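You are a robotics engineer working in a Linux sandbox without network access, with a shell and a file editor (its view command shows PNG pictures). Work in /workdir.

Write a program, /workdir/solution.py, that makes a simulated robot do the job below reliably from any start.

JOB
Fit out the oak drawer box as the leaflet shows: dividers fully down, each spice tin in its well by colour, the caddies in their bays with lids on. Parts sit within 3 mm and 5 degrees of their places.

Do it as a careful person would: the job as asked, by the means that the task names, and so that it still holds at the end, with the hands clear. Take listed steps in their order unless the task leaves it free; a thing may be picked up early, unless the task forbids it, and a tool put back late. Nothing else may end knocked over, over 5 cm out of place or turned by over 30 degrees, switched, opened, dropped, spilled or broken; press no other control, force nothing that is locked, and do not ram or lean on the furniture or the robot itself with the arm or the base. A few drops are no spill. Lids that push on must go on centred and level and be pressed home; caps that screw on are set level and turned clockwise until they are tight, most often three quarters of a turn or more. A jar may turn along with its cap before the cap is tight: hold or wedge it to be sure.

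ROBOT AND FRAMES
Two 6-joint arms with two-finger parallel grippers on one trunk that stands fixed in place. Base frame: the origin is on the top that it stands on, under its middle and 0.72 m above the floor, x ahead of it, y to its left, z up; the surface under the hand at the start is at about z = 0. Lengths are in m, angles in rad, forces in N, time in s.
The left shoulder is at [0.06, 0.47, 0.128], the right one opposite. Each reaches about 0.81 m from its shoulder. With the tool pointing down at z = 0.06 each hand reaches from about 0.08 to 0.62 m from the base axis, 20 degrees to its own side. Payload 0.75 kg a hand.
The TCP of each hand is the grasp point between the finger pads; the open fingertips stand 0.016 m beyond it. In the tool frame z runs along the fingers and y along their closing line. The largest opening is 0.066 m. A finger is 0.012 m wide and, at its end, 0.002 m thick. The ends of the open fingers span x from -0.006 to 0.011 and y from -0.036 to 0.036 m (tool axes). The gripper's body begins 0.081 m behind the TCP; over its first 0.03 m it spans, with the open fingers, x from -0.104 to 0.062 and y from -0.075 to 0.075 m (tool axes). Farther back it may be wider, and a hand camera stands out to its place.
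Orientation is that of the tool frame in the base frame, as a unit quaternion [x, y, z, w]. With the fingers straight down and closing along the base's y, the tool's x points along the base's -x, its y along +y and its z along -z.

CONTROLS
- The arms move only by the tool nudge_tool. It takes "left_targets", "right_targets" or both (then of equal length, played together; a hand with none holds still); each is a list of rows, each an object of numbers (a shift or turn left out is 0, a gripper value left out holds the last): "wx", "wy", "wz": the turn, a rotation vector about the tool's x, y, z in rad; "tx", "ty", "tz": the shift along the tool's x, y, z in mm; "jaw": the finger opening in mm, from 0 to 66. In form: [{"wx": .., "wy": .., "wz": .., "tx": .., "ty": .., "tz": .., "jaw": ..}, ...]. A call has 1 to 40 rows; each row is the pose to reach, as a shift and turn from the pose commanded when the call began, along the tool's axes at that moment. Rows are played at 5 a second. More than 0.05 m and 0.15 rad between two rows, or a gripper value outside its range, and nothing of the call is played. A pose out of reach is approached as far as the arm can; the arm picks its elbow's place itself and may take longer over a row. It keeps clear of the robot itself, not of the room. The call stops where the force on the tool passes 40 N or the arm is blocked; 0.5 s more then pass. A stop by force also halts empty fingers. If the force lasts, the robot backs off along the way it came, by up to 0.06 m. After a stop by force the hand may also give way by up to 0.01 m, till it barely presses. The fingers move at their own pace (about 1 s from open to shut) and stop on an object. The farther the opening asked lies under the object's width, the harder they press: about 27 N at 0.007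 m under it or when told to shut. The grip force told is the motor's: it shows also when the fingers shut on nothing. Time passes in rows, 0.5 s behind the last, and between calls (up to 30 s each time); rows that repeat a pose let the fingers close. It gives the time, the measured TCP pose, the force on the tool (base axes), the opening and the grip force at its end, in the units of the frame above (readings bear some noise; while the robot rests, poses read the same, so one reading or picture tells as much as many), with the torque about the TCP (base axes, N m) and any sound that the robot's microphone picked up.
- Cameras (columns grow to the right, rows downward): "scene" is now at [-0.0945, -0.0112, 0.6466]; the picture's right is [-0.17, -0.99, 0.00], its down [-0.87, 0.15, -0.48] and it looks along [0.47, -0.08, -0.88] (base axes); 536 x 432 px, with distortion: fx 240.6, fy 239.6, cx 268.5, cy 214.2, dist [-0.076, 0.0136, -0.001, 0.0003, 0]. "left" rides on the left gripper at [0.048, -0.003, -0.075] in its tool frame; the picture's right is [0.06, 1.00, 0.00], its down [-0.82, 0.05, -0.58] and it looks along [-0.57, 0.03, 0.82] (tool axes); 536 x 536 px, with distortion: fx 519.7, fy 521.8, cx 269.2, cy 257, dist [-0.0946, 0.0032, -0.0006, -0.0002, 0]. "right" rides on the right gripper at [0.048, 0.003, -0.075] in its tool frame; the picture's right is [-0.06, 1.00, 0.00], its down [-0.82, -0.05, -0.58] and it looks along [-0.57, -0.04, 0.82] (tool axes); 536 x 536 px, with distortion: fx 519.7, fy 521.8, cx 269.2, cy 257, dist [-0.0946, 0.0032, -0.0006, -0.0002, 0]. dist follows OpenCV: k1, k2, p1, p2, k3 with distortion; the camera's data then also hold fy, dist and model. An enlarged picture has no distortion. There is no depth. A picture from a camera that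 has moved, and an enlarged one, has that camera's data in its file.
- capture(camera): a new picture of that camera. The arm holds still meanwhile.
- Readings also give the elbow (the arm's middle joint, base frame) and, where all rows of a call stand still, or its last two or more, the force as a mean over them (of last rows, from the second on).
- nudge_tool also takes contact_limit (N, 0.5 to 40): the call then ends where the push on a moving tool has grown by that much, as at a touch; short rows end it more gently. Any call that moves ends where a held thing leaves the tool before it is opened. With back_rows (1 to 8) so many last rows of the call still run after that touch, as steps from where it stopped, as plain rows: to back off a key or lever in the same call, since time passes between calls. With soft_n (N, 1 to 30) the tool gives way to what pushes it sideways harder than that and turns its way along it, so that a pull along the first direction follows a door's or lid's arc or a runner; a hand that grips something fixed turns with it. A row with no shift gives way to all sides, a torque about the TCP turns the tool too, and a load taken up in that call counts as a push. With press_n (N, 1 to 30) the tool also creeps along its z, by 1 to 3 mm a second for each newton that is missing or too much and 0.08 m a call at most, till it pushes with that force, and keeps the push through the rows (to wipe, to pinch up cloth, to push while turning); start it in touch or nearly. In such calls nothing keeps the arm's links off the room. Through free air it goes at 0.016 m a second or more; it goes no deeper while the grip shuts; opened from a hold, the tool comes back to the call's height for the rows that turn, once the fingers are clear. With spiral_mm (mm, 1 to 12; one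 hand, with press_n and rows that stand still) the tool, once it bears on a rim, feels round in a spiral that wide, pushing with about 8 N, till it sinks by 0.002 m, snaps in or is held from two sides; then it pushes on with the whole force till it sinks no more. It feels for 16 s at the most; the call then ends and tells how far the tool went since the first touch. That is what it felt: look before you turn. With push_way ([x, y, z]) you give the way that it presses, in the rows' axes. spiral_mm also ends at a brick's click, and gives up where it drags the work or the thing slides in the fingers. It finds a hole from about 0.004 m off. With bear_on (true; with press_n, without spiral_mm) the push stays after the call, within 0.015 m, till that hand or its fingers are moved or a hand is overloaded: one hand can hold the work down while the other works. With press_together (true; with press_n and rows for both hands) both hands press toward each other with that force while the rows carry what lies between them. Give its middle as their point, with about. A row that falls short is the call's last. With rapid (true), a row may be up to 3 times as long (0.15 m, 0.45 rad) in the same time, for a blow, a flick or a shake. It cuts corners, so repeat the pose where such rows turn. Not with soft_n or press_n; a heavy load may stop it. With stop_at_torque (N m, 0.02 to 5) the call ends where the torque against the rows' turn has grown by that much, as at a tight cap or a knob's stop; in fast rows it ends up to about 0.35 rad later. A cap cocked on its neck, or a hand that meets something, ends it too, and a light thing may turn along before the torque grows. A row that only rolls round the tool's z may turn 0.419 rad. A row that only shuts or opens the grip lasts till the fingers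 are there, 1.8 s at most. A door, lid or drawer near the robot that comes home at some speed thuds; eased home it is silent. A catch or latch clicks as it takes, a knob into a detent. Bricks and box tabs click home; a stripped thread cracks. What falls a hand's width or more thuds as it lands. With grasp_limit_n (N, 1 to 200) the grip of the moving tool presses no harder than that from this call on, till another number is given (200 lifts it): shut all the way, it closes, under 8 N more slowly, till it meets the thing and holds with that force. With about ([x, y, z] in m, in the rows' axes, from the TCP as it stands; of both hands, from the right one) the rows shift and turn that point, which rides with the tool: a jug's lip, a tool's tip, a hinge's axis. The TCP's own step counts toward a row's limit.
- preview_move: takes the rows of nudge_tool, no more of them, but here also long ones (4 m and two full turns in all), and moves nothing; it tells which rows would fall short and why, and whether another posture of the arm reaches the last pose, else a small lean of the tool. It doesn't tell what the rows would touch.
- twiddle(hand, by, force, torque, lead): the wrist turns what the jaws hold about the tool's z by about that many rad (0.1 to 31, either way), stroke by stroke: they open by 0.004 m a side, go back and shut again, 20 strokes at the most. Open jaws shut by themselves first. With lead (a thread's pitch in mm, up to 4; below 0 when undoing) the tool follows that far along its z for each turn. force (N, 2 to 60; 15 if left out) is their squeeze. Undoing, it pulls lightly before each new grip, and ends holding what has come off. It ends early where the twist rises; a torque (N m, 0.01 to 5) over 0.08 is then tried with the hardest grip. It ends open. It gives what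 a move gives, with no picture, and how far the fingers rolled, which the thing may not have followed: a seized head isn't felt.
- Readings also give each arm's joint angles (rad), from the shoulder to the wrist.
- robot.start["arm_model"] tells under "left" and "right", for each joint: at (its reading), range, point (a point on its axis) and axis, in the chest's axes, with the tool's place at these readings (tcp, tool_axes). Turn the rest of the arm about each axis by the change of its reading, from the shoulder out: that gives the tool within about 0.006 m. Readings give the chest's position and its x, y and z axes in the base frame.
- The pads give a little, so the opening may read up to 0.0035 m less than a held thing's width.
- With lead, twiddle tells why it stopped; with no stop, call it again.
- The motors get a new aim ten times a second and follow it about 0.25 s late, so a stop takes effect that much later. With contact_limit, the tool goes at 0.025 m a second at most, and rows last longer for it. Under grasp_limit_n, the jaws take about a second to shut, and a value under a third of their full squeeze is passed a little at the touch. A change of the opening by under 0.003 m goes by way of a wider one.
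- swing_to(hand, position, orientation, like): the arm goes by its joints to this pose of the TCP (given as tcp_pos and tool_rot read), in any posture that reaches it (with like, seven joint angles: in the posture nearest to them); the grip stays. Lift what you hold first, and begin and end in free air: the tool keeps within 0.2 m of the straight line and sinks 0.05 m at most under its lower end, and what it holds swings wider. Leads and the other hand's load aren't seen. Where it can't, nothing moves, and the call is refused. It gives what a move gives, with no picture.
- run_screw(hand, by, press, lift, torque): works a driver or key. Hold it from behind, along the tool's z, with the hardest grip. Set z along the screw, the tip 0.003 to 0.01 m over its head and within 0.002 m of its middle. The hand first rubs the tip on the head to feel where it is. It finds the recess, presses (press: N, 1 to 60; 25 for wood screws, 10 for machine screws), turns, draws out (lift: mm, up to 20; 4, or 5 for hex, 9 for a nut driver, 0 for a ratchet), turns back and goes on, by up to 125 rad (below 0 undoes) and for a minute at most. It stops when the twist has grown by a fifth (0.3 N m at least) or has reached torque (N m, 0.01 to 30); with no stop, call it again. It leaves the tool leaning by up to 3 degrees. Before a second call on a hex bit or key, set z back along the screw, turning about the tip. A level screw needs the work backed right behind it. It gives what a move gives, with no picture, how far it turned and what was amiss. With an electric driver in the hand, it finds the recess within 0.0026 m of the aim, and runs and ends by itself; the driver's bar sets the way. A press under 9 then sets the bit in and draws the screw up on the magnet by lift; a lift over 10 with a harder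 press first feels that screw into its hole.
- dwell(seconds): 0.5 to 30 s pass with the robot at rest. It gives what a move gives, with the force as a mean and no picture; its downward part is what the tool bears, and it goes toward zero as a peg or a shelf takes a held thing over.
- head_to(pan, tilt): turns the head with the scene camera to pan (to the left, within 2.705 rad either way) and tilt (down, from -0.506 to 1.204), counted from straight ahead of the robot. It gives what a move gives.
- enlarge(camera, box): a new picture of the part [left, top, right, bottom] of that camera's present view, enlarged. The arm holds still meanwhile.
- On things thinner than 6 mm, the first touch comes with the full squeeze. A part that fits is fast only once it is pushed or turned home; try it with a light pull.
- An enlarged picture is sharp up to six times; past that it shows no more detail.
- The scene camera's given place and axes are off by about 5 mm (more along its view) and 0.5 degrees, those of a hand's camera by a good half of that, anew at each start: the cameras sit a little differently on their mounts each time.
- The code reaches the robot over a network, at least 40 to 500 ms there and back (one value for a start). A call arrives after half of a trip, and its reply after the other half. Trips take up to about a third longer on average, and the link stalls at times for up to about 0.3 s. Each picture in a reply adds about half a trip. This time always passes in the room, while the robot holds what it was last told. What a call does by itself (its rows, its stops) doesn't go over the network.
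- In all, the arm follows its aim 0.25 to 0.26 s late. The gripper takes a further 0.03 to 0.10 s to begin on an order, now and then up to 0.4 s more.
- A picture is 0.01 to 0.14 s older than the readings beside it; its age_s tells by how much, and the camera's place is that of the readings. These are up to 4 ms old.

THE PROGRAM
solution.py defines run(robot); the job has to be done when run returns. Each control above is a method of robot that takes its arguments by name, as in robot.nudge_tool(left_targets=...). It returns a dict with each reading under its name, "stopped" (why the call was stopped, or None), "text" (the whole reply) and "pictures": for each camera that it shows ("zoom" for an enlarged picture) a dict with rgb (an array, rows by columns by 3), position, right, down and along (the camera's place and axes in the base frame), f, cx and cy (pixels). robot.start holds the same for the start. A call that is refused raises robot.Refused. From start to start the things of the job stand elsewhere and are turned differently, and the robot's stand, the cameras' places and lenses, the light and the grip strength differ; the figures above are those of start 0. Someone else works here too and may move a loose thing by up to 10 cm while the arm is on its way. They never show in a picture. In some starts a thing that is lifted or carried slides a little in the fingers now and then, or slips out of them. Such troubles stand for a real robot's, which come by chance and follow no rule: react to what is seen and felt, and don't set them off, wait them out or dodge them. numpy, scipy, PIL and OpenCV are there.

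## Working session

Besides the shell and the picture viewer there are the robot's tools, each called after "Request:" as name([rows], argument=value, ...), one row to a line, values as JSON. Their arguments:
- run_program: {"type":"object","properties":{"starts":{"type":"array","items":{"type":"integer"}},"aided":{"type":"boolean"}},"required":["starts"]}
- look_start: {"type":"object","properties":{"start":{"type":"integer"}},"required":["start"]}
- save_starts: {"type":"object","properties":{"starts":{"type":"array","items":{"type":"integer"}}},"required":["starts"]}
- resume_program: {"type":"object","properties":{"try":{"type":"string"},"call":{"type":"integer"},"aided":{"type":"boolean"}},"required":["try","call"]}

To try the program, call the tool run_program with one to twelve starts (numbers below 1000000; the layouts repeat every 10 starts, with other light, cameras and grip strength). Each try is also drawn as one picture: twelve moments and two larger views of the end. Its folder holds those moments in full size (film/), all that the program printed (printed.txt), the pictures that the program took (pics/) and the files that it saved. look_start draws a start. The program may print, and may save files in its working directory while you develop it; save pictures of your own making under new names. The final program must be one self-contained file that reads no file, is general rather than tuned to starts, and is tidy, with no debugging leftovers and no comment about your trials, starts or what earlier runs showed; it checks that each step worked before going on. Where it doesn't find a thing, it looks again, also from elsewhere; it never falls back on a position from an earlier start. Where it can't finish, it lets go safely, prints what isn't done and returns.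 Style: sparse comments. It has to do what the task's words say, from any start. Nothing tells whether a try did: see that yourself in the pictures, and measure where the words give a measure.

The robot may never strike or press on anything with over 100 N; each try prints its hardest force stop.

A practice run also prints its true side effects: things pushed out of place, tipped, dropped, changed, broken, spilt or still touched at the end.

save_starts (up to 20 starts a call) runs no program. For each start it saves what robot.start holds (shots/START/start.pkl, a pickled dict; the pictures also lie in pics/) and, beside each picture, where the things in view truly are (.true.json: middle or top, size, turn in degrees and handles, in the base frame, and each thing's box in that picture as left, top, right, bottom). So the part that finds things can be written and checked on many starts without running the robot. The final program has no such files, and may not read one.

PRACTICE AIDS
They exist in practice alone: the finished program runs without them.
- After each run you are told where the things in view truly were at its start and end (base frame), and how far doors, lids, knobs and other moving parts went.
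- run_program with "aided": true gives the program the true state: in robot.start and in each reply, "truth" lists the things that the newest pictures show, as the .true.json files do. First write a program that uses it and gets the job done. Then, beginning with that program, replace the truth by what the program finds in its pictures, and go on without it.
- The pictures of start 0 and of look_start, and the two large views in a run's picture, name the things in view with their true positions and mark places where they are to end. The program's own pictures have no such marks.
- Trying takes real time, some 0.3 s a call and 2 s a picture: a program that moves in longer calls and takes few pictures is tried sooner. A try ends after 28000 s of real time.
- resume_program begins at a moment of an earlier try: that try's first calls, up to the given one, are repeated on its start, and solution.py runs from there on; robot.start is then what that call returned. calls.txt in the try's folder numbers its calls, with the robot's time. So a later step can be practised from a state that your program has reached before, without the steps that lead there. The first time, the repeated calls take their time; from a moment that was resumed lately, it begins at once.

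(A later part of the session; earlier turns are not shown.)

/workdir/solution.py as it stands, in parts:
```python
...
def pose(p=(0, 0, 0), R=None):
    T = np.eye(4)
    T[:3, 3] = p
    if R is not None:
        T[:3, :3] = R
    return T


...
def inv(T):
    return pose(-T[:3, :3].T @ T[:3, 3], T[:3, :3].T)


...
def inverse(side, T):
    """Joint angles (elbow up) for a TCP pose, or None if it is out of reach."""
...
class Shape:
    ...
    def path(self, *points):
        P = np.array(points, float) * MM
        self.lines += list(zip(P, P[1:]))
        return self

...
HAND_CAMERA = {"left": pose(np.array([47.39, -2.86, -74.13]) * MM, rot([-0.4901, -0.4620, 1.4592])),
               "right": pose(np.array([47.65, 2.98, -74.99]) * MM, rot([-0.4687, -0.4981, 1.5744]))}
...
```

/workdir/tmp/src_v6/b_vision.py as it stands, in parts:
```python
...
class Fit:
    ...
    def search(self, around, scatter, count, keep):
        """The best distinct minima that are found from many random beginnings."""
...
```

```bash
cd /workdir && cat > tmp/q1.py <<'EOF'
import sys, json, glob, numpy as np
sys.path.insert(0,'/workdir')
from solution import *
np.set_printoptions(precision=3,suppress=True,linewidth=200)
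run_,side,a,b=sys.argv[1],sys.argv[2],int(sys.argv[3]),int(sys.argv[4])
for f in sorted(glob.glob(f'runs/{run_}/pics/*_{side}.json')):
    n=int(f.split('/')[-1][:3])
    if not a<=n<=b: continue
    d=json.load(open(f))
    C=pose(np.array(d['position']),np.array([d['right'],d['down'],d['along']]).T)
    H=C@inv(HAND_CAMERA[side]); q=inverse(side,H)
    print(n,H[:3,3],H[:3,2],q)
EOF
ls runs/026_start104/pics | tail -5; python tmp/q1.py 026_start104 left 0 999; echo; python tmp/q1.py 026_start105 right 0 999; sed -n 170,247p runs/026_start104/calls.txt | head -50 | awk '{printf "%s ", $0} END {print ""}'; grep -h "PLAN" runs/0{19,20,21,22,23,24,25}_start*[45]/log.txt | grep -i divider | cut -c1-120 | head -50
```

```text
280_left.png
281_zoom.json
281_zoom.png
282_zoom.json
282_zoom.png
0 [0.396 0.469 0.204] [-0.01   0.001 -1.   ] [-0.002 -0.068  1.73   0.001  1.49  -0.002]
27 [0.344 0.006 0.159] [-0.065 -0.292 -0.954] [-0.938  0.531  1.065 -0.233  1.349  0.878]
31 [ 0.255 -0.033  0.192] [ 0.039 -0.094 -0.995] [-1.202  0.625  0.764  0.003  1.651 -0.012]
35 [ 0.169 -0.073  0.162] [ 0.245 -0.167 -0.955] [-1.454  0.574  0.98   0.23   1.391 -0.885]
41 [0.24  0.47  0.269] [ 0.041 -0.344 -0.938] [ 0.379 -0.57   1.993 -0.35   1.799  1.768]
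63 [0.387 0.093 0.114] [-0.177 -0.04  -0.983] [-0.795  0.599  1.078 -0.155  1.561 -0.777]
76 [0.356 0.102 0.136] [-0.004 -0.204 -0.979] [-0.835  0.311  1.473 -0.15   1.211 -2.371]
120 [0.32  0.133 0.11 ] [-0.011 -0.03  -0.999] [-0.901  0.269  1.614 -0.029  1.243  2.248]
134 [0.355 0.058 0.138] [-0.013 -0.039 -0.999] [-0.937  0.528  1.107 -0.034  1.483 -2.506]
176 [0.44  0.174 0.113] [-0.337 -0.043 -0.941] [-0.572  0.668  0.988 -0.224  1.75   2.56 ]
183 [ 0.246 -0.109  0.115] [-0.021 -0.336 -0.942] [-1.216  0.74   0.851 -0.145  1.238  0.406]
191 [ 0.247 -0.109  0.084] [-0.022 -0.353 -0.935] [-1.211  0.736  0.967 -0.162  1.111  0.429]
198 [ 0.247 -0.109  0.042] [-0.015 -0.34  -0.94 ] [-1.215  0.781  1.025 -0.155  1.02   0.438]
213 [0.404 0.213 0.112] [-0.496 -0.035 -0.867] [-0.515  0.584  1.187 -0.286  1.807 -0.511]
220 [ 0.313 -0.104  0.114] [-0.02  -0.499 -0.866] [-1.074  0.709  0.96  -0.302  1.033 -2.527]
227 [ 0.316 -0.104  0.086] [-0.021 -0.511 -0.86 ] [-1.068  0.728  1.025 -0.332  0.945 -2.492]
236 [ 0.316 -0.104  0.067] [-0.013 -0.517 -0.856] [-1.069  0.737  1.077 -0.345  0.876 -2.465]
244 [ 0.315 -0.106  0.065] [-0.017 -0.44  -0.898] [-1.084  0.796  0.944 -0.264  1.015 -2.54 ]
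253 [ 0.314 -0.106  0.063] [-0.02  -0.382 -0.924] [-1.094  0.848  0.838 -0.216  1.122 -2.585]
261 [ 0.313 -0.107  0.061] [-0.018 -0.322 -0.946] [-1.106  0.911  0.709 -0.171  1.238 -2.626]
274 [ 0.313 -0.108  0.052] [-0.018 -0.274 -0.962] [-1.114  0.988  0.581 -0.141  1.333 -2.647]
280 [ 0.313 -0.111  0.051] [-0.019 -0.231 -0.973] [-1.123  1.117  0.323 -0.118  1.499 -2.666]

0 [ 0.397 -0.47   0.229] [-0.009 -0.001 -1.   ] [ 0.001 -0.071  1.649 -0.001  1.572 -0.002]
44 [ 0.303 -0.245  0.158] [-0.016  0.298 -0.954] [ 0.592 -0.167  2.027  0.286  1.139 -1.134]
48 [ 0.222 -0.192  0.19 ] [ 0.054  0.086 -0.995] [ 1.046 -0.181  1.903 -0.004  1.318  0.024]
51 [ 0.144 -0.138  0.158] [ 0.271  0.121 -0.955] [ 1.473 -0.126  1.982 -0.287  1.149  1.152]
57 [ 0.241 -0.471  0.269] [ 0.047  0.339 -0.939] [-0.38  -0.572  1.993  0.348  1.793 -1.729]
111 [0.266 0.01  0.18 ] [ 0.325  0.401 -0.856] [ 1.231  0.24   1.513 -0.226  0.885 -2.686]
125 [ 0.357 -0.092  0.107] [-0.486 -0.077 -0.87 ] [0.785 0.802 0.814 0.315 1.939 0.67 ]
137 [ 0.358 -0.089  0.079] [-0.534 -0.088 -0.841] [0.777 0.878 0.783 0.341 1.944 0.647]
156 [ 0.358 -0.03   0.135] [ 0.001  0.695 -0.719] [0.79  0.306 1.666 0.805 0.744 1.852]
177 [ 0.356 -0.085  0.184] [ 0.008  0.357 -0.934] [0.818 0.252 1.431 0.26  1.194 2.333]
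194 [ 0.338 -0.102  0.135] [-0.216  0.278 -0.936] [0.772 0.341 1.461 0.37  1.316 1.564]
212 [ 0.349 -0.115  0.182] [-0.212  0.269 -0.94 ] [0.737 0.312 1.342 0.35  1.468 1.583]
227 [ 0.34  -0.103  0.137] [-0.21  0.27 -0.94] [0.772 0.341 1.452 0.358 1.324 1.564]
246 [ 0.349 -0.115  0.182] [-0.214  0.27  -0.939] [0.737 0.312 1.344 0.353 1.468 1.584]
260 [ 0.34  -0.102  0.138] [-0.212  0.271 -0.939] [0.771 0.343 1.448 0.36  1.328 1.564]
279 [ 0.349 -0.114  0.183] [-0.214  0.272 -0.938] [0.737 0.314 1.338 0.355 1.47  1.585]
293 [ 0.341 -0.103  0.137] [-0.212  0.268 -0.94 ] [0.771 0.346 1.443 0.357 1.332 1.567]
311 [ 0.35  -0.115  0.183] [-0.208  0.27  -0.94 ] [0.736 0.312 1.339 0.349 1.468 1.587]
325 [ 0.34  -0.102  0.135] [-0.208  0.271 -0.94 ] [0.772 0.344 1.452 0.358 1.319 1.569]
343 [ 0.35  -0.114  0.182] [-0.209  0.271 -0.94 ] [0.738 0.317 1.336 0.35  1.466 1.586]
358 [ 0.34  -0.102  0.135] [-0.213  0.271 -0.939] [0.773 0.347 1.452 0.362 1.32  1.566]
170 334.8 s enlarge 171 336.3 s nudge_tool 172 337.7 s nudge_tool 173 346.5 s nudge_tool 174 349.6 s nudge_tool 175 351.4 s nudge_tool 176 351.7 s enlarge 177 352.1 s enlarge 178 352.5 s enlarge 179 353.8 s capture 180 362.1 s nudge_tool 181 363.0 s swing_to 182 363.3 s capture 183 365.7 s nudge_tool 184 367.9 s nudge_tool 185 369.7 s nudge_tool 186 377.0 s nudge_tool 187 378.1 s swing_to 188 378.3 s capture 189 378.7 s enlarge 190 379.1 s enlarge 191 381.6 s nudge_tool 192 383.2 s nudge_tool 193 386.7 s nudge_tool 194 388.3 s nudge_tool 195 388.6 s capture 196 388.9 s enlarge 197 389.3 s enlarge 198 392.1 s nudge_tool 199 393.8 s nudge_tool 200 395.3 s nudge_tool 201 397.7 s nudge_tool 202 399.2 s nudge_tool 203 399.5 s capture 204 399.8 s enlarge 205 400.3 s enlarge 206 403.1 s nudge_tool 207 404.7 s nudge_tool 208 406.3 s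 nudge_tool 209 408.6 s nudge_tool 210 410.3 s nudge_tool 211 410.6 s capture 212 410.9 s enlarge 213 411.3 s enlarge 214 414.2 s nudge_tool 215 415.8 s nudge_tool 216 417.3 s nudge_tool 217 419.5 s nudge_tool 218 421.1 s nudge_tool 219 421.3 s capture 
  42 PLAN dark divider L(0,-100,15|30) (360 -50 105)180 R(0,0,15|-0)  cost 3.9 2.8s real 66 robot 77
  87 PLAN twin divider L(0,-56,15|-0) (360 0 105)180 R(0,56,15|20)  cost 4.5 3.0s real 157 robot 186
 136 PLAN cross divider 1 L(0,46,15|-20)   cost 2.0 0.5s real 251 robot 302
 166 PLAN cross divider 2 L(0,46,15|30)   cost 2.1 0.4s real 300 robot 361
  40 PLAN dark divider L(0,-64,15|-10)   cost 2.1 0.6s real 79 robot 67
  68 PLAN twin divider L(0,56,15|10) (360 0 105)-20 R(0,-56,15|10)  cost 4.6 2.6s real 132 robot 118
 119 PLAN cross divider 1 L(0,-28,15|-10)   cost 1.3 0.8s real 239 robot 224
 155 PLAN cross divider 2 L(0,-12,15|-20)   cost 0.9 0.9s real 328 robot 286
  44 PLAN dark divider L(0,-46,15|-20)   cost 2.3 0.8s real 68 robot 77
  74 PLAN twin divider L(0,56,15|10) (360 0 105)-20 R(0,-56,15|10)  cost 4.8 3.4s real 113 robot 129
 123 PLAN cross divider 1 L(0,-28,15|-10)   cost 1.1 1.0s real 198 robot 232
 161 PLAN cross divider 2 L(0,-12,15|-20)   cost 0.9 0.7s real 254 robot 294
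  50 PLAN dark divider L(0,46,15|10) (360 50 105)0 R(0,-28,15|30)  cost 6.4 1.8s real 66 robot 83
  99 PLAN twin divider L(0,-56,15|-0) (360 0 105)180 R(0,56,15|20)  cost 6.8 3.6s real 147 robot 184
 149 PLAN cross divider 1 L(0,46,15|-20)   cost 2.5 0.6s real 239 robot 296
 167 PLAN cross divider 1 L(0,46,15|-20)   cost 1.6 0.0s real 281 robot 340
 179 PLAN cross divider 1 L(0,46,15|-20) (360 0 105)20 R(0,-46,15|30)  cost 4.7 1.6s real 320 robot 372
 220 PLAN cross divider 2 L(0,46,15|-20)   cost 2.0 0.6s real 391 robot 454
 240 PLAN cross divider 2 L(0,46,15|-20)   cost 1.6 0.0s real 454 robot 502
 252 PLAN cross divider 2 L(0,46,15|-20) (360 0 105)20 R(0,-46,15|30)  cost 4.9 1.3s real 505 robot 536
  48 PLAN dark divider L(0,46,15|10) (360 50 105)0 R(0,-28,15|30)  cost 4.8 3.9s real 89 robot 73
  97 PLAN twin divider L(0,-56,15|-0) (360 0 105)180 R(0,56,15|20)  cost 4.5 2.5s real 193 robot 169
 148 PLAN cross divider 1 L(0,46,15|-20)   cost 2.0 0.6s real 341 robot 274
 185 PLAN cross divider 2 L(0,46,15|30)   cost 2.0 0.5s real 401 robot 334
  48 PLAN dark divider L(0,-46,15|-20)   cost 2.2 0.7s real 87 robot 78
  77 PLAN twin divider L(0,56,15|10) (360 0 105)-20 R(0,-56,15|10)  cost 5.1 3.1s real 141 robot 129
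 127 PLAN cross divider 1 L(0,-28,15|-10)   cost 1.0 1.6s real 316 robot 234
 159 PLAN cross divider 2 L(0,-12,15|-20)   cost 0.9 0.7s real 368 robot 291
  48 PLAN dark divider L(0,46,15|10) (360 50 105)0 R(0,-28,15|30)  cost 6.0 9.6s real 99 robot 79
  90 PLAN dark divider L(-3,0,20|0) (360 -50 105)80 R(0,-28,15|30)  cost 6.5 3.2s real 456 robot 187
 139 PLAN twin divider L(0,-56,15|-0) (360 0 105)180 R(0,56,15|20)  cost 5.9 13.2s real 566 robot 342
  48 PLAN dark divider L(0,-46,15|-20)   cost 2.3 2.6s real 102 robot 99
  78 PLAN twin divider L(0,56,15|10) (360 0 105)-20 R(0,-56,15|10)  cost 4.8 12.4s real 173 robot 162
 102 PLAN twin divider L(-3,0,20|0) (360 50 105)100 R(0,56,15|-10)  cost 5.1 12.8s real 329 robot 208
 150 PLAN cross divider 1 L(0,-28,15|-10)   cost 1.2 2.4s real 447 robot 357
 181 PLAN cross divider 1 L(-3,0,20|0) (300 -50 105)120 R(0,-46,15|10)  cost 3.8 11.9s real 721 robot 394
 232 PLAN cross divider 2 L(0,-12,15|-20)   cost 0.9 1.0s real 843 robot 611
 261 PLAN cross divider 2 R(0,0,15|-0)   cost 0.4 3.6s real 979 robot 651grep: runs/023_start*[45]/log.txt: No such file or directory
```

```bash
cd /workdir && cat mont.py | head -20; ls runs/026_start105/pics | grep png | sed -n '/^12[4-9]/p;/^13/p;/^14/p' | tr '\n' ' '; ls runs/026_start104/pics | grep png | sed -n '/^2[2-4]/p' | tr '\n' ' '; python - <<'EOF'
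import cv2,numpy as np,glob
def row(run,ns):
    o=[]
    for n in ns:
        im=cv2.imread(glob.glob(f'runs/{run}/pics/{n:03d}_*.png')[0]); z=np.zeros((536,536,3),np.uint8); z[:im.shape[0],:im.shape[1]]=im; o.append(z)
    return np.hstack(o)
cv2.imwrite('tmp/a.png',np.vstack([row('026_start105',(137,138,139)),row('026_start104',(227,228,229)),row('026_start104',(236,237,238))]))
EOF
```

```text
import sys
from PIL import Image, ImageDraw
def mont(files,out,cols=2,scale=1.0,label=True):
    ims=[Image.open(f).convert('RGB') if isinstance(f,str) else Image.fromarray(f) for f in files]
    w=int(max(i.width for i in ims)*scale); h=int(max(i.height for i in ims)*scale)
    rows=(len(ims)+cols-1)//cols
    W=Image.new('RGB',(w*cols,h*rows))
    for k,im in enumerate(ims):
        im=im.resize((int(im.width*scale),int(im.height*scale)),Image.LANCZOS)
        if label and isinstance(files[k],str): ImageDraw.Draw(im).text((3,3),files[k].split('/')[-1],fill=(255,255,0))
        W.paste(im,((k%cols)*w,(k//cols)*h))
    W.save(out)
if __name__=='__main__':
    mont(sys.argv[4:],sys.argv[1],int(sys.argv[2]),float(sys.argv[3]))
125_right.png 126_zoom.png 127_zoom.png 137_right.png 138_zoom.png 139_zoom.png 143_zoom.png 144_zoom.png 145_zoom.png 146_zoom.png 220_left.png 221_zoom.png 222_zoom.png 227_left.png 228_zoom.png 229_zoom.png 236_left.png 237_zoom.png 238_zoom.png 244_left.png 245_zoom.png 246_zoom.png 
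```

View /workdir/tmp/a.png

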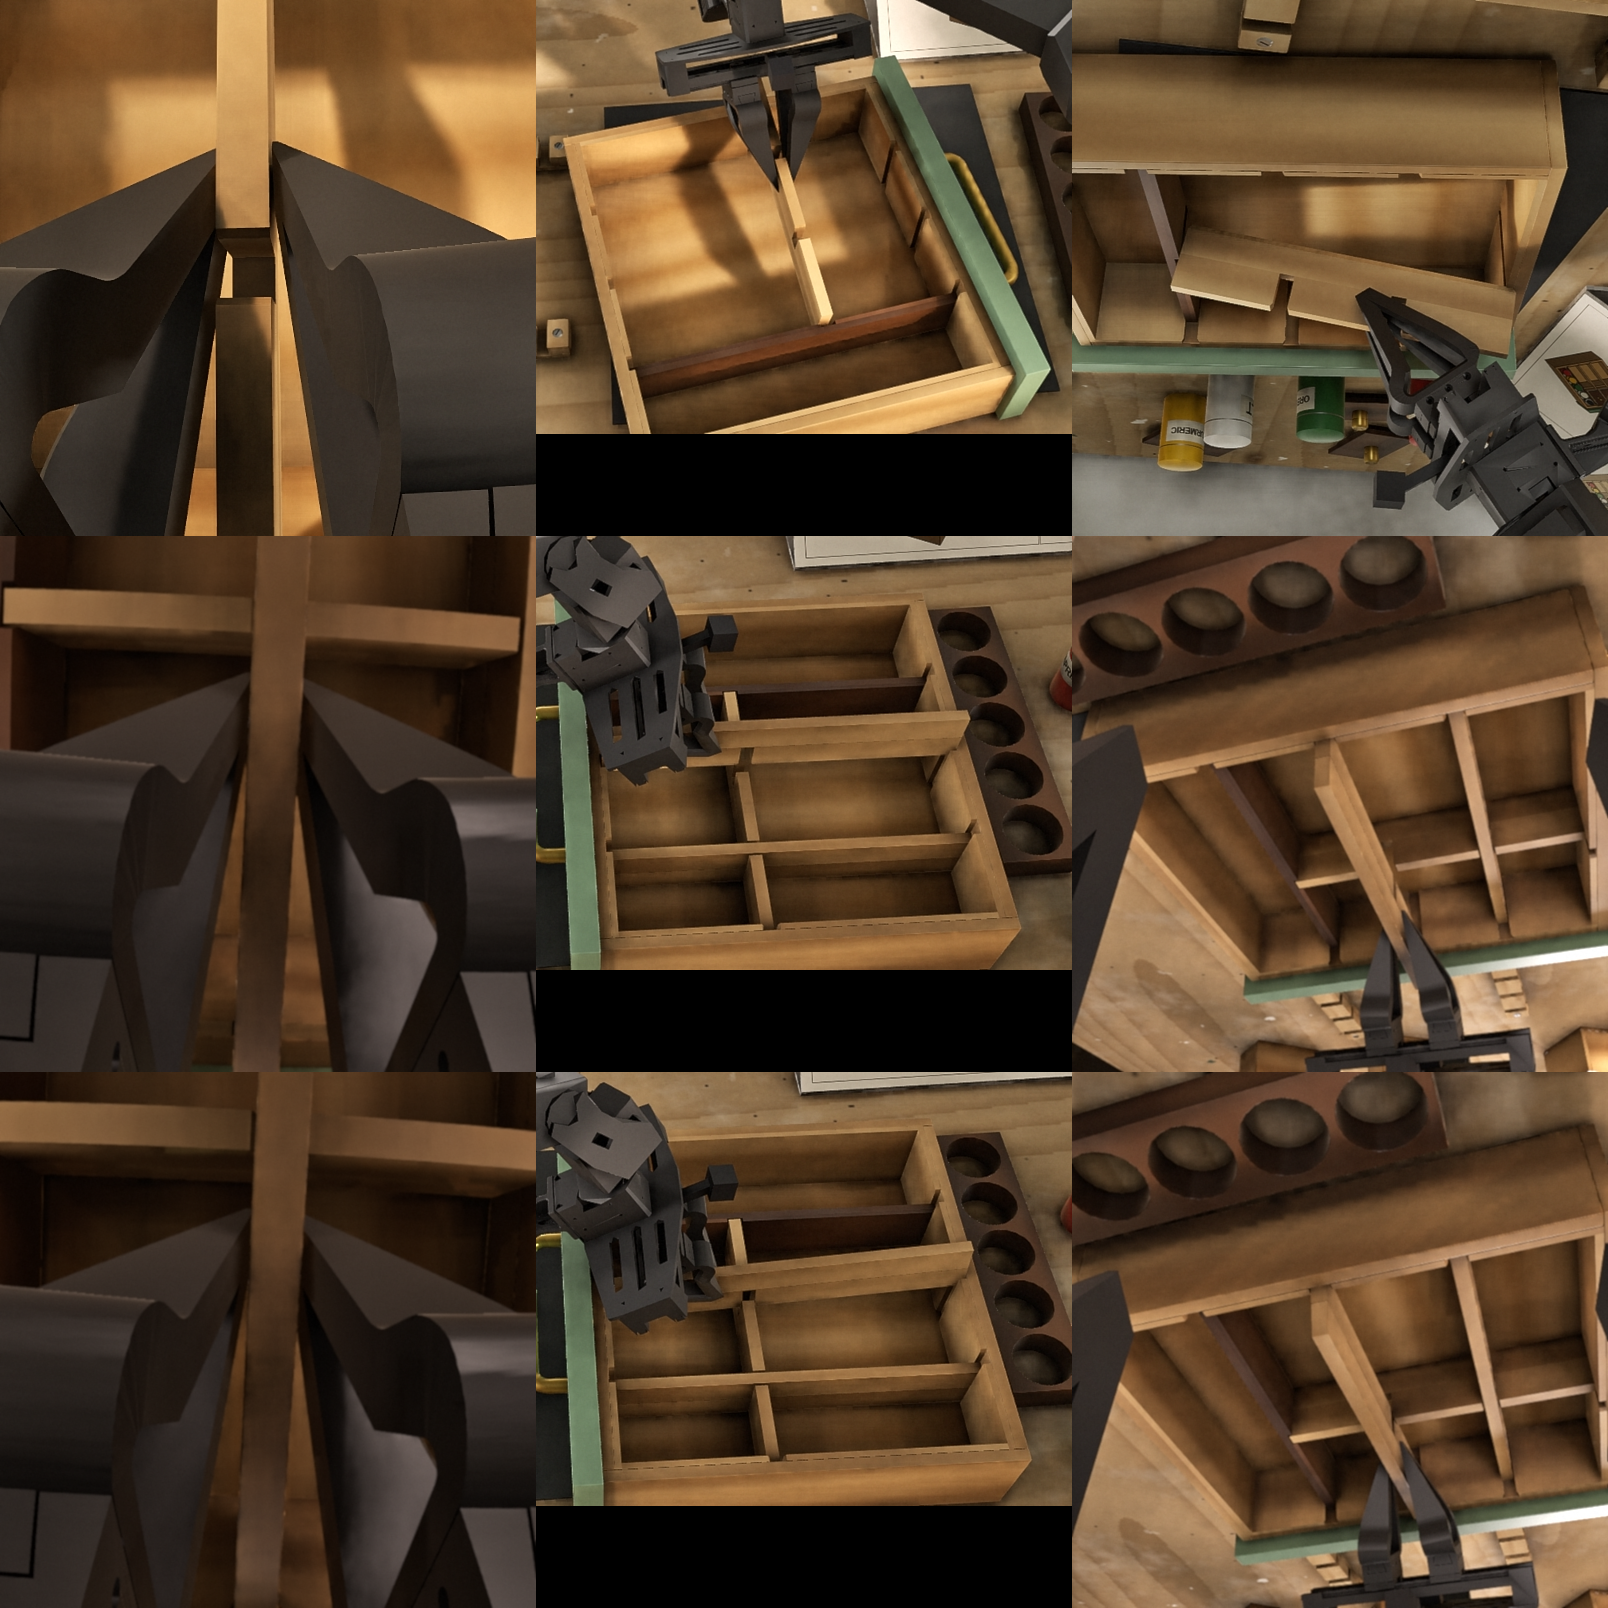

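```bash
cd /workdir && cat > tmp/st.py <<'EOF'
import glob,re,sys,collections
seq=collections.defaultdict(collections.Counter)
for f in sorted(sum((glob.glob(f'runs/{int(a):03d}_*/log.txt') for a in sys.argv[1:]),[])):
    cur=None; s=[]
    def flush():
        if cur and s:
            k=' '.join(s); seq[cur[0]][k]+=1
            if k.count('x')>=2: print(f.split('/')[1],cur[1],k)
    for l in open(f):
        m=re.search(r'PLAN (.*?) ([LR]\(.*?) cost',l)
        if m:
            flush(); s=[]; n=m.group(1); cur=('tin' if 'tin' in n else n.split()[0], n+' '+m.group(2))
        m=re.search(r'STAGE (\S+) \S+ (ok|BLOCKED)',l)
        if m: s.append(m.group(1)+('x' if m.group(2)!='ok' else ''))
        if 'PRESS' in l: s.append('P')
    flush()
for k,v in seq.items():
    print(k,sum(v.values()),[(a,n) for a,n in v.most_common() if a.count('x')<2])
EOF
python tmp/st.py 18 19 20 21 22 23 24 25
```

```text
020_start57 cross divider 2 L(0,-46,15|30)   54 19.5 0x 0x 0x
022_start59 lid 3 R(-3,0,16|-30)   6x 6x 6 0
024_start80 caddy 2 R(0,-20,43|10)   54 40 0x 0x 0
024_start80 lid 1 R(0,0,13|-0)   6x 6x 6x 6 0
024_start81 yellow tin R(0,0,38|-10)   22x 22x 22x 22x
024_start82 twin divider L(0,0,15|-0)   54 40 0x 0x 0x
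024_start84 cross divider 2 L(0,46,15|30)   54 19.5 0x 0x 0x P P
024_start85 caddy 1 R(-26,0,43|-0)   54 40x 40x 40x 40x 40x 40x
024_start85 caddy 1 R(-26,-1,45|-4)   54 40x 40x 40x 40x 40x 40x
024_start85 caddy 1 R(0,0,43|-0)   54 40x 40x 40x 40x 40x 40x
024_start85 caddy 1 R(-0,-2,43|-4)   54 40x 40x 40x 40x 40x 40x
024_start85 caddy 1 R(0,0,43|-0)   54 40x 40x 40x 40x 40x 40x
024_start85 caddy 1 R(-0,-1,43|-3)   54 40x 40x 40x 40x 40x 40x
025_start91 twin divider L(0,-12,15|-10)   54 40 0x 0x 0x
025_start91 twin divider R(0,-5,20|-8)   54 40 0x 0x 0x P P P
025_start91 twin divider R(-3,0,20|0) (240 -50 105)-160 L(0,-56,15|-20)  54 40 0x 0x 0x
025_start91 twin divider R(0,0,15|-0)   54 40 0x 0x
025_start97 cross divider 1 R(0,46,15|-10)   54 19.5x 19.5x 19.5x 19.5x 19.5x 19.5x
025_start97 cross divider 1 R(-1,44,16|-7)   54 19.5x 19.5x 19.5x 19.5x 19.5x 19.5x
025_start97 cross divider 1 L(0,-100,15|30) (360 -50 105)180 R(0,0,15|-0)  54 19.5x 19.5x 19.5x 19.5x 19.5x 19.5x
025_start97 cross divider 1 R(-1,-1,15|2)   54 19.5x 19.5x 19.5x 19.5x 19.5x 19.5x
025_start97 cross divider 1 L(0,-82,15|30) (360 -50 105)160 R(0,46,15|10)  54 19.5x 19.5x 19.5x 19.5x 19.5x 19.5x
025_start97 cross divider 1 R(-1,47,14|8)   54 19.5x 19.5x 19.5x 19.5x 19.5x 19.5x
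025_start97 cross divider 1 R(-1,48,14|7) (360 0 105)180 L(0,-46,15|30)  54 19.5x 19.5x 19.5x 19.5x 19.5x 19.5x
025_start97 cross divider 1 L(0,-48,14|27)   54 19.5x 19.5x 19.5x 19.5x 19.5x 19.5x
025_start97 cross divider 1 L(0,-48,14|24) (360 -50 105)160 R(0,46,15|10)  54 19.5x 19.5x 19.5x 19.5x 19.5x 19.5x
dark 31 [('54 0', 28), ('54x 54 0', 3)]
twin 38 [('54 40 0', 24), ('54 40x 40 0', 4), ('54 40', 4), ('54 40x 40', 1)]
cross 64 [('54 19.5 0', 49), ('54x 54 19.5 0', 4)]
rack 26 [('54 40 0', 26)]
tin 106 [('22 0', 104), ('22x 22 0', 1)]
caddy 64 [('54 40 0', 57)]
lid 56 [('6 0', 51), ('6x 6 0', 3)]
```

```bash
cd /workdir && cat tmp/t16.py; cat pre.py; cat edit.py; cat lg.sh sm.sh p2.sh; ls runs/026_start102/pics | wc -l
```

```text
exec(open('/workdir/pre.py').read())
import os
def gs(hold):
    a,g=hold; tip=apply(g.T,[PAD_X,0,TIP])*1e3; return f"{a.name[0].upper()}({tip[0]:.0f},{tip[1]:.0f},{tip[2]:.0f}|{math.degrees(math.asin(g.T[2,0])):.0f})"
def setup(s):
    L=pickle.load(open(f'runs/007_start{s}/log.pkl','rb')); j=Job(FakeRobot()); w=j.world; w.head=Picture(L['scene'])
    for t in L['truth']:
        k=kind_of(t['name']); c=[x for x in [w.box]+w.parts if x.local is None and x.kind==k and (k!='tin' or x.colour in t['name'])]
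        if c: c[0].put(tpose(t))
    for a in w.arms: a.squeeze=float(os.environ.get('SQ',30)); a.side_limit=max(.65,max(t.at()[1,3]*a.outward for t in w.things())+.08)
    w.stand.put(w.dividers[0].at()@shift(-.06,0,-.006)); return j,w
for s in map(int,sys.argv[1:]):
    j,w=setup(s); o=[]; t0=time.time()
    for t in w.parts:
        if t.local is None: continue
        goals=j.open_goals(t); t1=time.time()
        if not goals: continue
        try:
            P=Planner(w,t).plan(goals)
            if P.stop is not None:
                o.append(f"{gs(P.first)}STOP{(P.stop[:3,3]*100).round().astype(int)}{P.cost:.1f}"); t.put(P.stop); t.stops=1; P=Planner(w,t).plan(goals)
            c,a,T,b,goal,_=P
            if t.kind not in('tin','lid','rack','caddy') or c>3.5: o.append(f"{t.name[:3]}:{gs(a)}"+('' if T is None else f">{gs(b)}@{yaw_of(T)/DEG:.0f}")+f"{c:.1f}"+(f"[{time.time()-t1:.0f}s]" if time.time()-t1>4 else ''))
        except Trouble: o.append(t.name[:3]+':NONE'); goal=goals[0]
        t.host,t.seat=goal; t.put(t.place(),w.box); t.done=True
    print(s,round(time.time()-t0),' '.join(o).replace('-0,','0,').replace('-0)','0)').replace('(0,0,','(').replace(',15|','|'))
import glob as _g
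for _f in sorted(_g.glob('/workdir/src/*.py'))+['/workdir/dev.py']: exec(compile(open(_f).read(),_f,'exec'))
def kind_of(n): return {'oak drawer box':'box','dark grooved divider':'dark','twin slot divider':'twin','cross divider':'cross','dark spice rack':'rack','oak caddy':'caddy','caddy lid':'lid'}.get(n,'tin')
def tpose(t):
    k=kind_of(t['name']); T=shift(*t['centre'][:2],t['foot_top_z'][0])@rz(t['yaw']*DEG)
    return T@shift(0,-.0245) if k=='box' else T@rz(-math.pi/2) if k=='twin' else T
class FakeRobot: start=pickle.load(open('/workdir/shots/0/start.pkl','rb'))
def unpic(d,N={}):
    p=Picture(dict(rgb=cv2.imdecode(d['png'],1),position=d['cam'][:3,3],right=d['cam'][:3,0],down=d['cam'][:3,1],along=d['cam'][:3,2],f=d['focal'][0],fy=d['focal'][1],cx=d['centre'][0]+.5,cy=d['centre'][1]+.5,dist=d['dist']),N.get(d.get('carrier'))); p.tint=d.get('tint',p.tint); return p
def replay(run,n):
    st,views,spreads,effort,truth=pickle.load(open(glob.glob(f'/workdir/runs/{run}/f{n:03d}.pkl')[0],'rb'))
    w=World(FakeRobot()); N={x.name:x for x in w.arms+[w.box,w.stand]+w.parts}; w.N=N; w.tint=st['tint']; w.truth=truth
    w.head=Picture(FakeRobot.start['pictures']['scene']); w.head.cam=st['head']
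    for k,(p,l,d,h,s,o) in st['things'].items(): t=N[k]; t.parent=N.get(p); t.local=l; t.done=d; t.host=N.get(h); t.seat=s; t.origin=o
    for k,d in st['arms'].items(): N[k].__dict__.update(d)
    return w,[unpic(v,N) for v in views],{N[k]:s for k,s in spreads.items()},effort
from PIL import Image
def loadpic(f):
    d=json.load(open(f[:-4]+'.json')); d['rgb']=np.array(Image.open(f).convert('RGB')); return d
class SceneRobot(FakeRobot):
    """serves scene zooms by re-projecting the first pictures of a run"""
    def __init__(s,run,upto=12):
        fs=sorted(glob.glob(f'/workdir/runs/{run}/pics/0[0-3]*.png')); s.scene=loadpic([f for f in fs if 'scene' in f][1])
        stop=min([i for i,f in enumerate(fs) if i>2 and ('left' in f or 'right' in f)]+[99])
        s.z=[d for d in map(loadpic,[f for f in fs[:stop] if 'zoom' in f]) if np.allclose(d['position'],s.scene['position'],atol=.002)]
    def head_to(s,**k): pass
    def capture(s,camera): return dict(pictures=dict(scene=s.scene))
    def enlarge(s,camera,box):
        W=Picture(s.scene); k=536/(box[2]-box[0]); c=W.rays([((box[0]+box[2])/2,(box[1]+box[3])/2)])[0]
        d=dict(s.scene); d.pop('dist',0); d.pop('fy',0); d['f']=f=W.focal[0]*k; d['cx']=268-c[0]*f; d['cy']=216-c[1]*f
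        u,v=np.meshgrid(np.arange(536)+.5,np.arange(432)+.5); R=np.dstack([(u-d['cx'])/f,(v-d['cy'])/f,1+0*u]); im=np.zeros((432,536,3),np.uint8)
        for z in [s.scene]+sorted(s.z,key=lambda z:-abs(math.log(z['f']/f))):
            P=Picture(z); uv=P.project(R@(P.cam[:3,:3].T@W.cam[:3,:3]).T); m=P.inside(uv,0)
            if z is s.scene or m.mean()>.6: im[m]=sample(P.rgb,uv)[m]
        d['rgb']=im; return dict(pictures=dict(zoom=d))
def layout_truth(s):
    out=[]
    for f in glob.glob(f'/workdir/shots/{s%10}/pics/*true.json')+glob.glob(f'/workdir/shots/{s%10+10}/pics/*true.json'):
        for t in json.load(open(f))['things']:
            if all(np.linalg.norm(np.subtract(t['centre'],o['centre']))>.005 for o in out): out.append(t)
    return out
def survey_runs():
    d={}
    for r in sorted(glob.glob('/workdir/runs/*')):
        r=r.split('/')[-1]
        if int(r[:3])>=7 and not 10<=int(r[:3])<=15: d[int(r.split('start')[1])]=r
    return d
def load_drop(run,k):
    d=pickle.load(open(f'/workdir/runs/{run}/d{k}.pkl','rb')); st=d['state']
    w=World(FakeRobot()); N={x.name:x for x in w.arms+[w.box,w.stand]+w.parts}; w.N=N; w.tint=st['tint']
    w.head=Picture(FakeRobot.start['pictures']['scene']); w.head.cam=st['head']; w.head_fix=d['fix']
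    for k,(p,l,dn,h,s,o) in st['things'].items(): t=N[k]; t.parent=N.get(p); t.local=l; t.done=dn; t.host=N.get(h); t.seat=s; t.origin=o
    for k,x in st['arms'].items(): N[k].__dict__.update(x)
    for k in('maps','views','close'): d[k]=[unpic(v,N) for v in d[k]]
    return w,N[d['name']],d
class DropRobot(FakeRobot):
    """serves zooms by re-projecting the stored pictures of a drop"""
    def __init__(s,w,d): s.w=w; s.d=d
    def wide(s,maps):
        w=s.w; o=dict(FakeRobot.start['pictures']['scene']); cam=inv(w.head_fix)@w.head.cam
        o.update(position=cam[:3,3],right=cam[:3,0],down=cam[:3,1],along=cam[:3,2]); im=np.full((432,536,3),100,np.uint8)
        R=w.head.rays(np.dstack(np.meshgrid(np.arange(536),np.arange(432)))).reshape(432,536,3)
        for P in maps[::-1]:
            uv=P.project(R); m=P.inside(uv,0); im[m]=np.clip(sample(cv2.GaussianBlur(P.rgb,(0,0),.8),uv)[m]*(100/np.median(P.rgb.reshape(-1,3),0)),0,255)
        o['rgb']=im; return o
    def capture(s,camera): return dict(pictures=dict(scene=s.wide(s.d['maps'])))
    def enlarge(s,camera,box):
        w,d=s.w,s.d
        if camera=='scene': W=w.head; src=[p for p in d['maps']+d['views']+d['close'] if not p.carrier]; cam=inv(w.head_fix)@src[0].cam
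        else: a=w.N[camera]; W=a.wide; src=[p for p in d['views'] if p.carrier is a]; cam=forward(camera,a.q)@HAND_CAMERA[camera]
        k=536/(box[2]-box[0]); c=W.rays([((box[0]+box[2])/2,(box[1]+box[3])/2)])[0]; f=W.focal[0]*k; h=W.height
        o=dict(position=cam[:3,3],right=cam[:3,0],down=cam[:3,1],along=cam[:3,2],f=f,cx=268-c[0]*f,cy=h/2-c[1]*f)
        u,v=np.meshgrid(np.arange(536)+.5,np.arange(h)+.5); R=np.dstack([(u-o['cx'])/f,(v-o['cy'])/f,1+0*u]); im=np.zeros((h,536,3),np.uint8)
        for i,P in enumerate(sorted(src,key=lambda z:z.focal[0])):
            uv=P.project(R); m=P.inside(uv,0)|(i==0); im[m]=sample(P.rgb,uv)[m]
        o['rgb']=im; return dict(pictures=dict(zoom=o))
def sub(path,*pairs):
    s=open(path).read()
    for a,b in pairs:
        assert s.count(a)==1,(path,s.count(a),a)
        s=s.replace(a,b)
    open(path,'w').write(s)
def cut(path,a,b,new):
    s=open(path).read(); assert s.count(a)==1,(path,s.count(a),a); i=s.index(a); j=s.index(b,i+len(a)) if b else len(s)
    open(path,'w').write(s[:i]+new+s[j:])
#!/bin/sh
# lg.sh run from to [pattern]
awk -v a=$2 -v b=$3 '$1>=a && $1<=b' /workdir/runs/$1*/log.txt | grep -E "${4:-.}" | sed 's/  */ /g; s/-0\.0/0/g; s/\([( ]\)0\.0/\10/g' | cut -c1-${5:-200}
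#!/bin/sh
# summary of a run
./lg.sh $1 ${2:-0} ${3:-9999} 'PLAN|STAGE|TROUBLE|PRESS|False|SEARCH|SOUND|UNEXPL|SHORT' 150 | awk '/PLAN/{printf "\n%s %s %s %s %s: ",$1,$3,$4,$5,($0~/STOP/?"STOP":"")} /STAGE/{printf "%s%s ",$3,($5=="ok"?"+":"X")} /TROUBLE/{s=$0; sub(/^[^(]*\(/,"",s); printf "[%s %s] ",$1,substr(s,2,28)} /SHORT/{printf "[SHORT] "} /PRESS/{printf "PRESS "} /CHECK.*False/{printf "NOTDONE "} /SEARCH/{printf "search:%s ",$NF} /SOUND/{printf "SOUND "} /UNEXPL/{printf "UNEXPL "}' | awk '/X|\[|PRESS|NOTDONE|search|SOUND|UNEXPL/' | cut -c1-${4:-260}
#!/bin/sh
cd /workdir; (python $1 0 > tmp/o1.txt 2>&1 & python $1 1 > tmp/o2.txt 2>&1; wait); cat tmp/o1.txt tmp/o2.txt | sort -n -s
738
```

```bash
cd /workdir && export OMP_NUM_THREADS=1; grep -ho "[lr] grip 0.0 -> .*N" runs/02[0-5]*/log.txt | awk '{print $NF}' | sort -n | uniq -c | tr '\n' ' '; echo; (SQ=18 python tmp/t16.py 24 25 28 29 21 > tmp/o1.txt & SQ=24 python tmp/t16.py 24 25 28 29 21 > tmp/o2.txt; wait); cat tmp/o1.txt tmp/o2.txt; ./lg.sh 025_start97 0 330 'PLAN|TROUBLE|REFRESH|SEARCH' 170 | head -40
```

```text
      5 15N       5 16N       2 17N       1 19N      23 20N       3 21N      23 22N       6 23N      22 24N      10 25N      18 26N       1 29N       9 30N       7 31N      16 32N     108 33N      11 34N 
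24 32 dar:L(0,46|10)>R(0,-28|30)@05.4 twi:L(0,56|20)>R(0,-12|30)@-208.9 cro:L(0,46|-20)3.5 cro:L(0,46|30)3.4 yel:R(38|20)5.9[4s] L(-26,0,43|10)STOP[12  6  0]2.9
25 39 dar:L(0,-28|-20)2.4 twi:L(0,56|20)>R(0,-12|30)@-208.7 cro:L(0,-28|-10)1.1 cro:L(0,-12|-20)0.8 bla:R(38|20)4.0 L(43|-20)STOP[  8 -10   0]3.0 L(43|0)STOP[14 10  0]3.3 L(43|20)STOP[14 10  0]3.7
28 42 dar:L(0,-12|-20)1.3 twi:L(0,56|20)>R(0,-12|30)@-208.6 cro:L(0,-28|-20)2.1 cro:L(0,-46|30)3.7 L(43|30)STOP[12  0  0]3.2 L(43|-20)STOP[12 -6  0]3.2 L(43|0)STOP[12  0  0]3.3
29 29 dar:L(0,46|10)>R(0,-28|30)@05.6 twi:L(0,-12|0)0.6 cro:L(15|0)1.0 cro:L(15|0)0.9 R(0,-20,43|-30)STOP[  6 -12   0]3.6
21 30 dar:L(0,-28|10)>R(0,46|30)@-1605.5 twi:L(0,-12|-10)1.6 cro:L(0,-12|0)1.6 cro:L(0,-28|30)>R(0,46|10)@1604.8 cad:L(0,42,43|-20)4.0 L(43|0)STOP[ 8 10  0]3.3
24 34 dar:L(0,46|10)>R(0,-28|30)@04.8 twi:L(0,-56|0)>R(0,56|20)@1805.1 cro:L(0,46|-20)2.3 cro:L(0,46|30)2.2 yel:R(38|20)5.9[4s] L(-26,0,43|10)STOP[12  6  0]2.9
25 42 dar:L(0,-46|-20)2.1 twi:L(0,56|10)>R(0,-56|10)@-205.2 cro:L(0,-28|-10)1.1 cro:L(0,-12|-20)0.8 bla:R(38|20)4.0 L(43|-20)STOP[  8 -10   0]3.0 L(43|0)STOP[14 10  0]3.1 L(43|20)STOP[  8 -10   0]3.5
28 43 dar:L(0,-12|-20)1.3 twi:L(0,56|10)>R(0,-56|10)@-205.2 cro:L(0,-28|-20)2.1 cro:L(0,-46|30)2.6 L(43|30)STOP[12  0  0]3.2 L(43|-20)STOP[12 -6  0]3.2 L(43|0)STOP[12  0  0]3.1
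29 29 dar:L(0,46|10)>R(0,-28|30)@05.0 twi:L(0,-12|0)0.6 cro:L(15|0)1.0 cro:L(15|0)0.9 R(0,-20,43|-30)STOP[  6 -12   0]3.6
21 30 dar:L(0,-28|10)>R(0,46|30)@-1604.9 twi:L(0,-12|-10)1.6 cro:L(0,-12|0)1.6 cro:L(0,-28|30)>R(0,46|10)@1604.2 L(43|0)STOP[ 8 10  0]3.3
 49 PLAN dark divider L(0,-28,15|10) (360 0 105)-160 R(0,46,15|30) cost 4.9 4.0s real 110 robot 99
 58 TROUBLE dark divider Dropped('let go for practice') ['(325 93 136)', '(240 -469 270)']
 68 SEARCH dark divider 4 (355 88 22) q0.47
 68 SEARCH dark divider 4 (354 103 44) q0.25
 68 SEARCH dark divider 4 (355 91 22) q0.24
 68 SEARCH dark divider 4 (355 88 22) q0.47
 68 SEARCH dark divider 4 (375 91 21) q0.39
 68 SEARCH dark divider 4 (355 88 22) q0.47
 68 SEARCH dark divider 4 (325 84 21) q0.39
 68 SEARCH dark divider 4 (354 112 34) q0.31
 68 SEARCH dark divider 4 (354 88 24) q0.44
 68 SEARCH dark divider 4 (364 90 21) q0.38
 71 REFRESH (351.9 108.1 20.9)(61.5 71.5 -63.6) missing [] 
 71 PLAN STROKE left (357 87 42) (119 18 0)
 77 TROUBLE dark divider Stuck('no way to grip it') ['(241 471 270)', '(239 -469 269)']
 85 SEARCH dark divider 4 (475 102 6) q0.37
 85 SEARCH dark divider 4 (469 101 20) q0.44
 85 SEARCH dark divider 4 (462 100 21) q0.48
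 85 SEARCH dark divider 4 (462 100 21) q0.48
 85 SEARCH dark divider 4 (462 100 21) q0.48
 85 SEARCH dark divider 4 (462 100 21) q0.48
 85 SEARCH dark divider 4 (462 100 21) q0.48
 85 SEARCH dark divider 4 (462 100 21) q0.48
 85 SEARCH dark divider 4 (462 100 21) q0.48
 88 SEARCH dark divider 4 (359 85 25) q0.18
 88 SEARCH dark divider 4 (356 140 38) q0.23
 88 SEARCH dark divider 4 (343 136 51) q0.24
 88 SEARCH dark divider 4 (373 121 46) q0.20
 88 SEARCH dark divider 4 (373 115 47) q0.22
 91 REFRESH (458.9 119.3 21.1)(58.7 78.1 -69.5) missing [] 
 91 PLAN STROKE left (461 101 42) (25 4 0)
 97 TROUBLE dark divider Stuck('no way to grip it') ['(240 470 270)', '(239 -469 269)']
 105 SEARCH dark divider 4 (485 102 6) q0.39
 105 SEARCH dark divider 4 (472 100 20) q0.50
 105 SEARCH dark divider 4 (472 100 20) q0.50
 105 SEARCH dark divider 4 (472 100 20) q0.50
 105 SEARCH dark divider 4 (472 100 20) q0.50
 105 SEARCH dark divider 4 (472 100 20) q0.50
 105 SEARCH dark divider 4 (472 100 20) q0.50
 105 SEARCH dark divider 4 (472 100 20) q0.50
```

View /workdir/runs/026_start102/film.png

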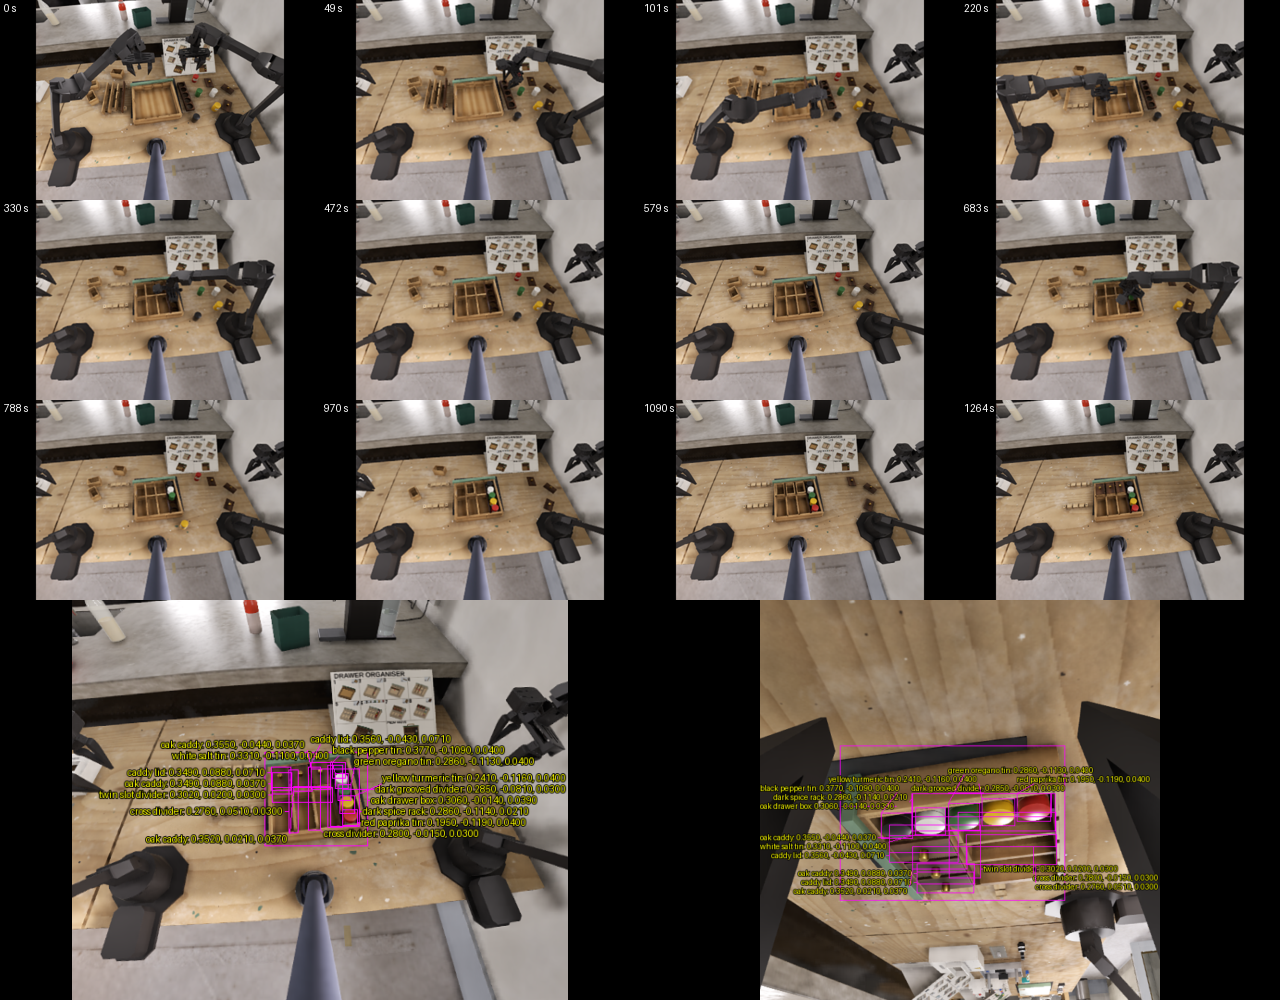

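```bash
cd /workdir && awk '$2>315 && $2<560 {printf "%s:%d:%s ", $1,$2,substr($4,1,3)} END {print ""}' runs/026_start102/calls.txt; python - <<'EOF'
import json,glob
fs=sorted(glob.glob('runs/026_start102/pics/*.json'))
print(json.load(open(fs[200])).keys())
print(' '.join(f.split('/')[-1][:-5] for f in fs if 170<int(f.split('/')[-1][:3])<330))
EOF
```

```text
195:318:nud 196:320:nud 197:321:nud 198:323:nud 199:325:nud 200:325:cap 201:325:enl 202:326:enl 203:329:nud 204:329:cap 205:330:enl 206:330:enl 207:332:nud 208:333:nud 209:341:nud 210:342:nud 211:342:enl 212:343:enl 213:343:enl 214:345:enl 215:345:enl 216:345:enl 217:346:enl 218:348:enl 219:348:enl 220:348:enl 221:348:enl 222:348:enl 223:349:enl 224:349:enl 225:349:enl 226:349:enl 227:350:enl 228:350:cap 229:352:enl 230:352:enl 231:353:enl 232:360:enl 233:360:enl 234:360:enl 235:366:enl 236:366:enl 237:367:enl 238:374:enl 239:374:enl 240:375:enl 241:376:cap 242:383:nud 243:384:swi 244:384:cap 245:384:enl 246:387:nud 247:389:nud 248:391:nud 249:394:nud 250:395:swi 251:395:cap 252:395:enl 253:396:enl 254:398:nud 255:399:nud 256:403:nud 257:404:nud 258:406:nud 259:408:nud 260:409:nud 261:411:nud 262:411:cap 263:412:enl 264:412:enl 265:416:nud 266:417:nud 267:418:cap 268:418:enl 269:418:enl 270:420:nud 271:421:nud 272:430:nud 273:431:nud 274:431:enl 275:431:enl 276:431:enl 277:434:enl 278:434:enl 279:434:enl 280:434:enl 281:436:enl 282:437:enl 283:437:enl 284:437:enl 285:437:enl 286:438:enl 287:438:enl 288:438:enl 289:438:enl 290:439:enl 291:439:cap 292:441:enl 293:442:enl 294:442:enl 295:452:enl 296:452:enl 297:452:enl 298:462:enl 299:462:enl 300:462:enl 301:471:enl 302:472:enl 303:472:enl 304:473:cap 305:480:nud 306:481:swi 307:481:cap 308:481:enl 309:484:nud 310:486:nud 311:488:nud 312:491:nud 313:492:swi 314:492:cap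 315:493:enl 316:493:enl 317:495:nud 318:497:nud 319:498:nud 320:502:nud 321:504:nud 322:505:nud 323:507:nud 324:509:nud 325:509:cap 326:509:enl 327:509:enl 328:514:nud 329:514:cap 330:514:enl 331:514:enl 332:516:nud 333:517:nud 334:525:nud 335:526:nud 336:526:enl 337:526:enl 338:527:enl 339:530:cap 340:536:nud 341:537:swi 342:537:cap 343:539:nud 344:541:nud 345:543:nud 346:549:nud 347:550:swi 348:550:cap 349:550:enl 350:551:enl 351:554:nud 352:556:nud 353:558:nud 354:558:cap 355:558:enl 356:558:enl 
dict_keys(['position', 'right', 'down', 'along', 'f', 'cx', 'cy', 'age_s'])
171_zoom 172_zoom 173_scene 176_left 183_left 184_zoom 185_zoom 190_left 191_zoom 192_zoom 197_left 198_zoom 199_zoom 206_zoom 207_zoom 208_zoom 209_scene 212_right 220_right 221_zoom 222_zoom 229_right 230_zoom 231_zoom 234_right 235_zoom 236_zoom 241_zoom 242_zoom 243_zoom 244_zoom 245_zoom 246_zoom 247_zoom 248_zoom 250_zoom 251_zoom 252_zoom 253_zoom 254_zoom 255_zoom 256_zoom 257_zoom 258_zoom 259_scene 260_zoom 261_zoom 262_zoom 263_zoom 264_zoom 265_zoom 266_zoom 267_zoom 268_zoom 269_zoom 271_zoom 272_zoom 273_scene 276_right 277_zoom 283_right 284_zoom 285_zoom 295_right 296_zoom 297_zoom 300_right 301_zoom 302_zoom 308_zoom 309_zoom 310_zoom 311_zoom 312_zoom 313_zoom 314_zoom 315_zoom 316_zoom 317_zoom 318_zoom 319_zoom 320_zoom 321_zoom 322_zoom 323_zoom 324_zoom 325_scene 326_zoom 327_zoom 328_zoom 329_zoom
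```

```bash
cd /workdir && cat > rows.py <<'EOF'
import cv2,numpy as np,glob,sys
def row(run,ns):
    o=[]
    for n in ns:
        im=cv2.imread(glob.glob(f'runs/{run}/pics/{int(n):03d}_*.png')[0]); z=np.zeros((536,536,3),np.uint8); z[:im.shape[0],:im.shape[1]]=im; cv2.putText(z,n,(3,16),0,.6,(0,255,255),2); o.append(z)
    return np.hstack(o)
cv2.imwrite('tmp/a.png',np.vstack([row(sys.argv[1],a.split(',')) for a in sys.argv[2:]]))
EOF
python rows.py 026_start102 241,242,243 308,309,310
```

```text
(no output)
```

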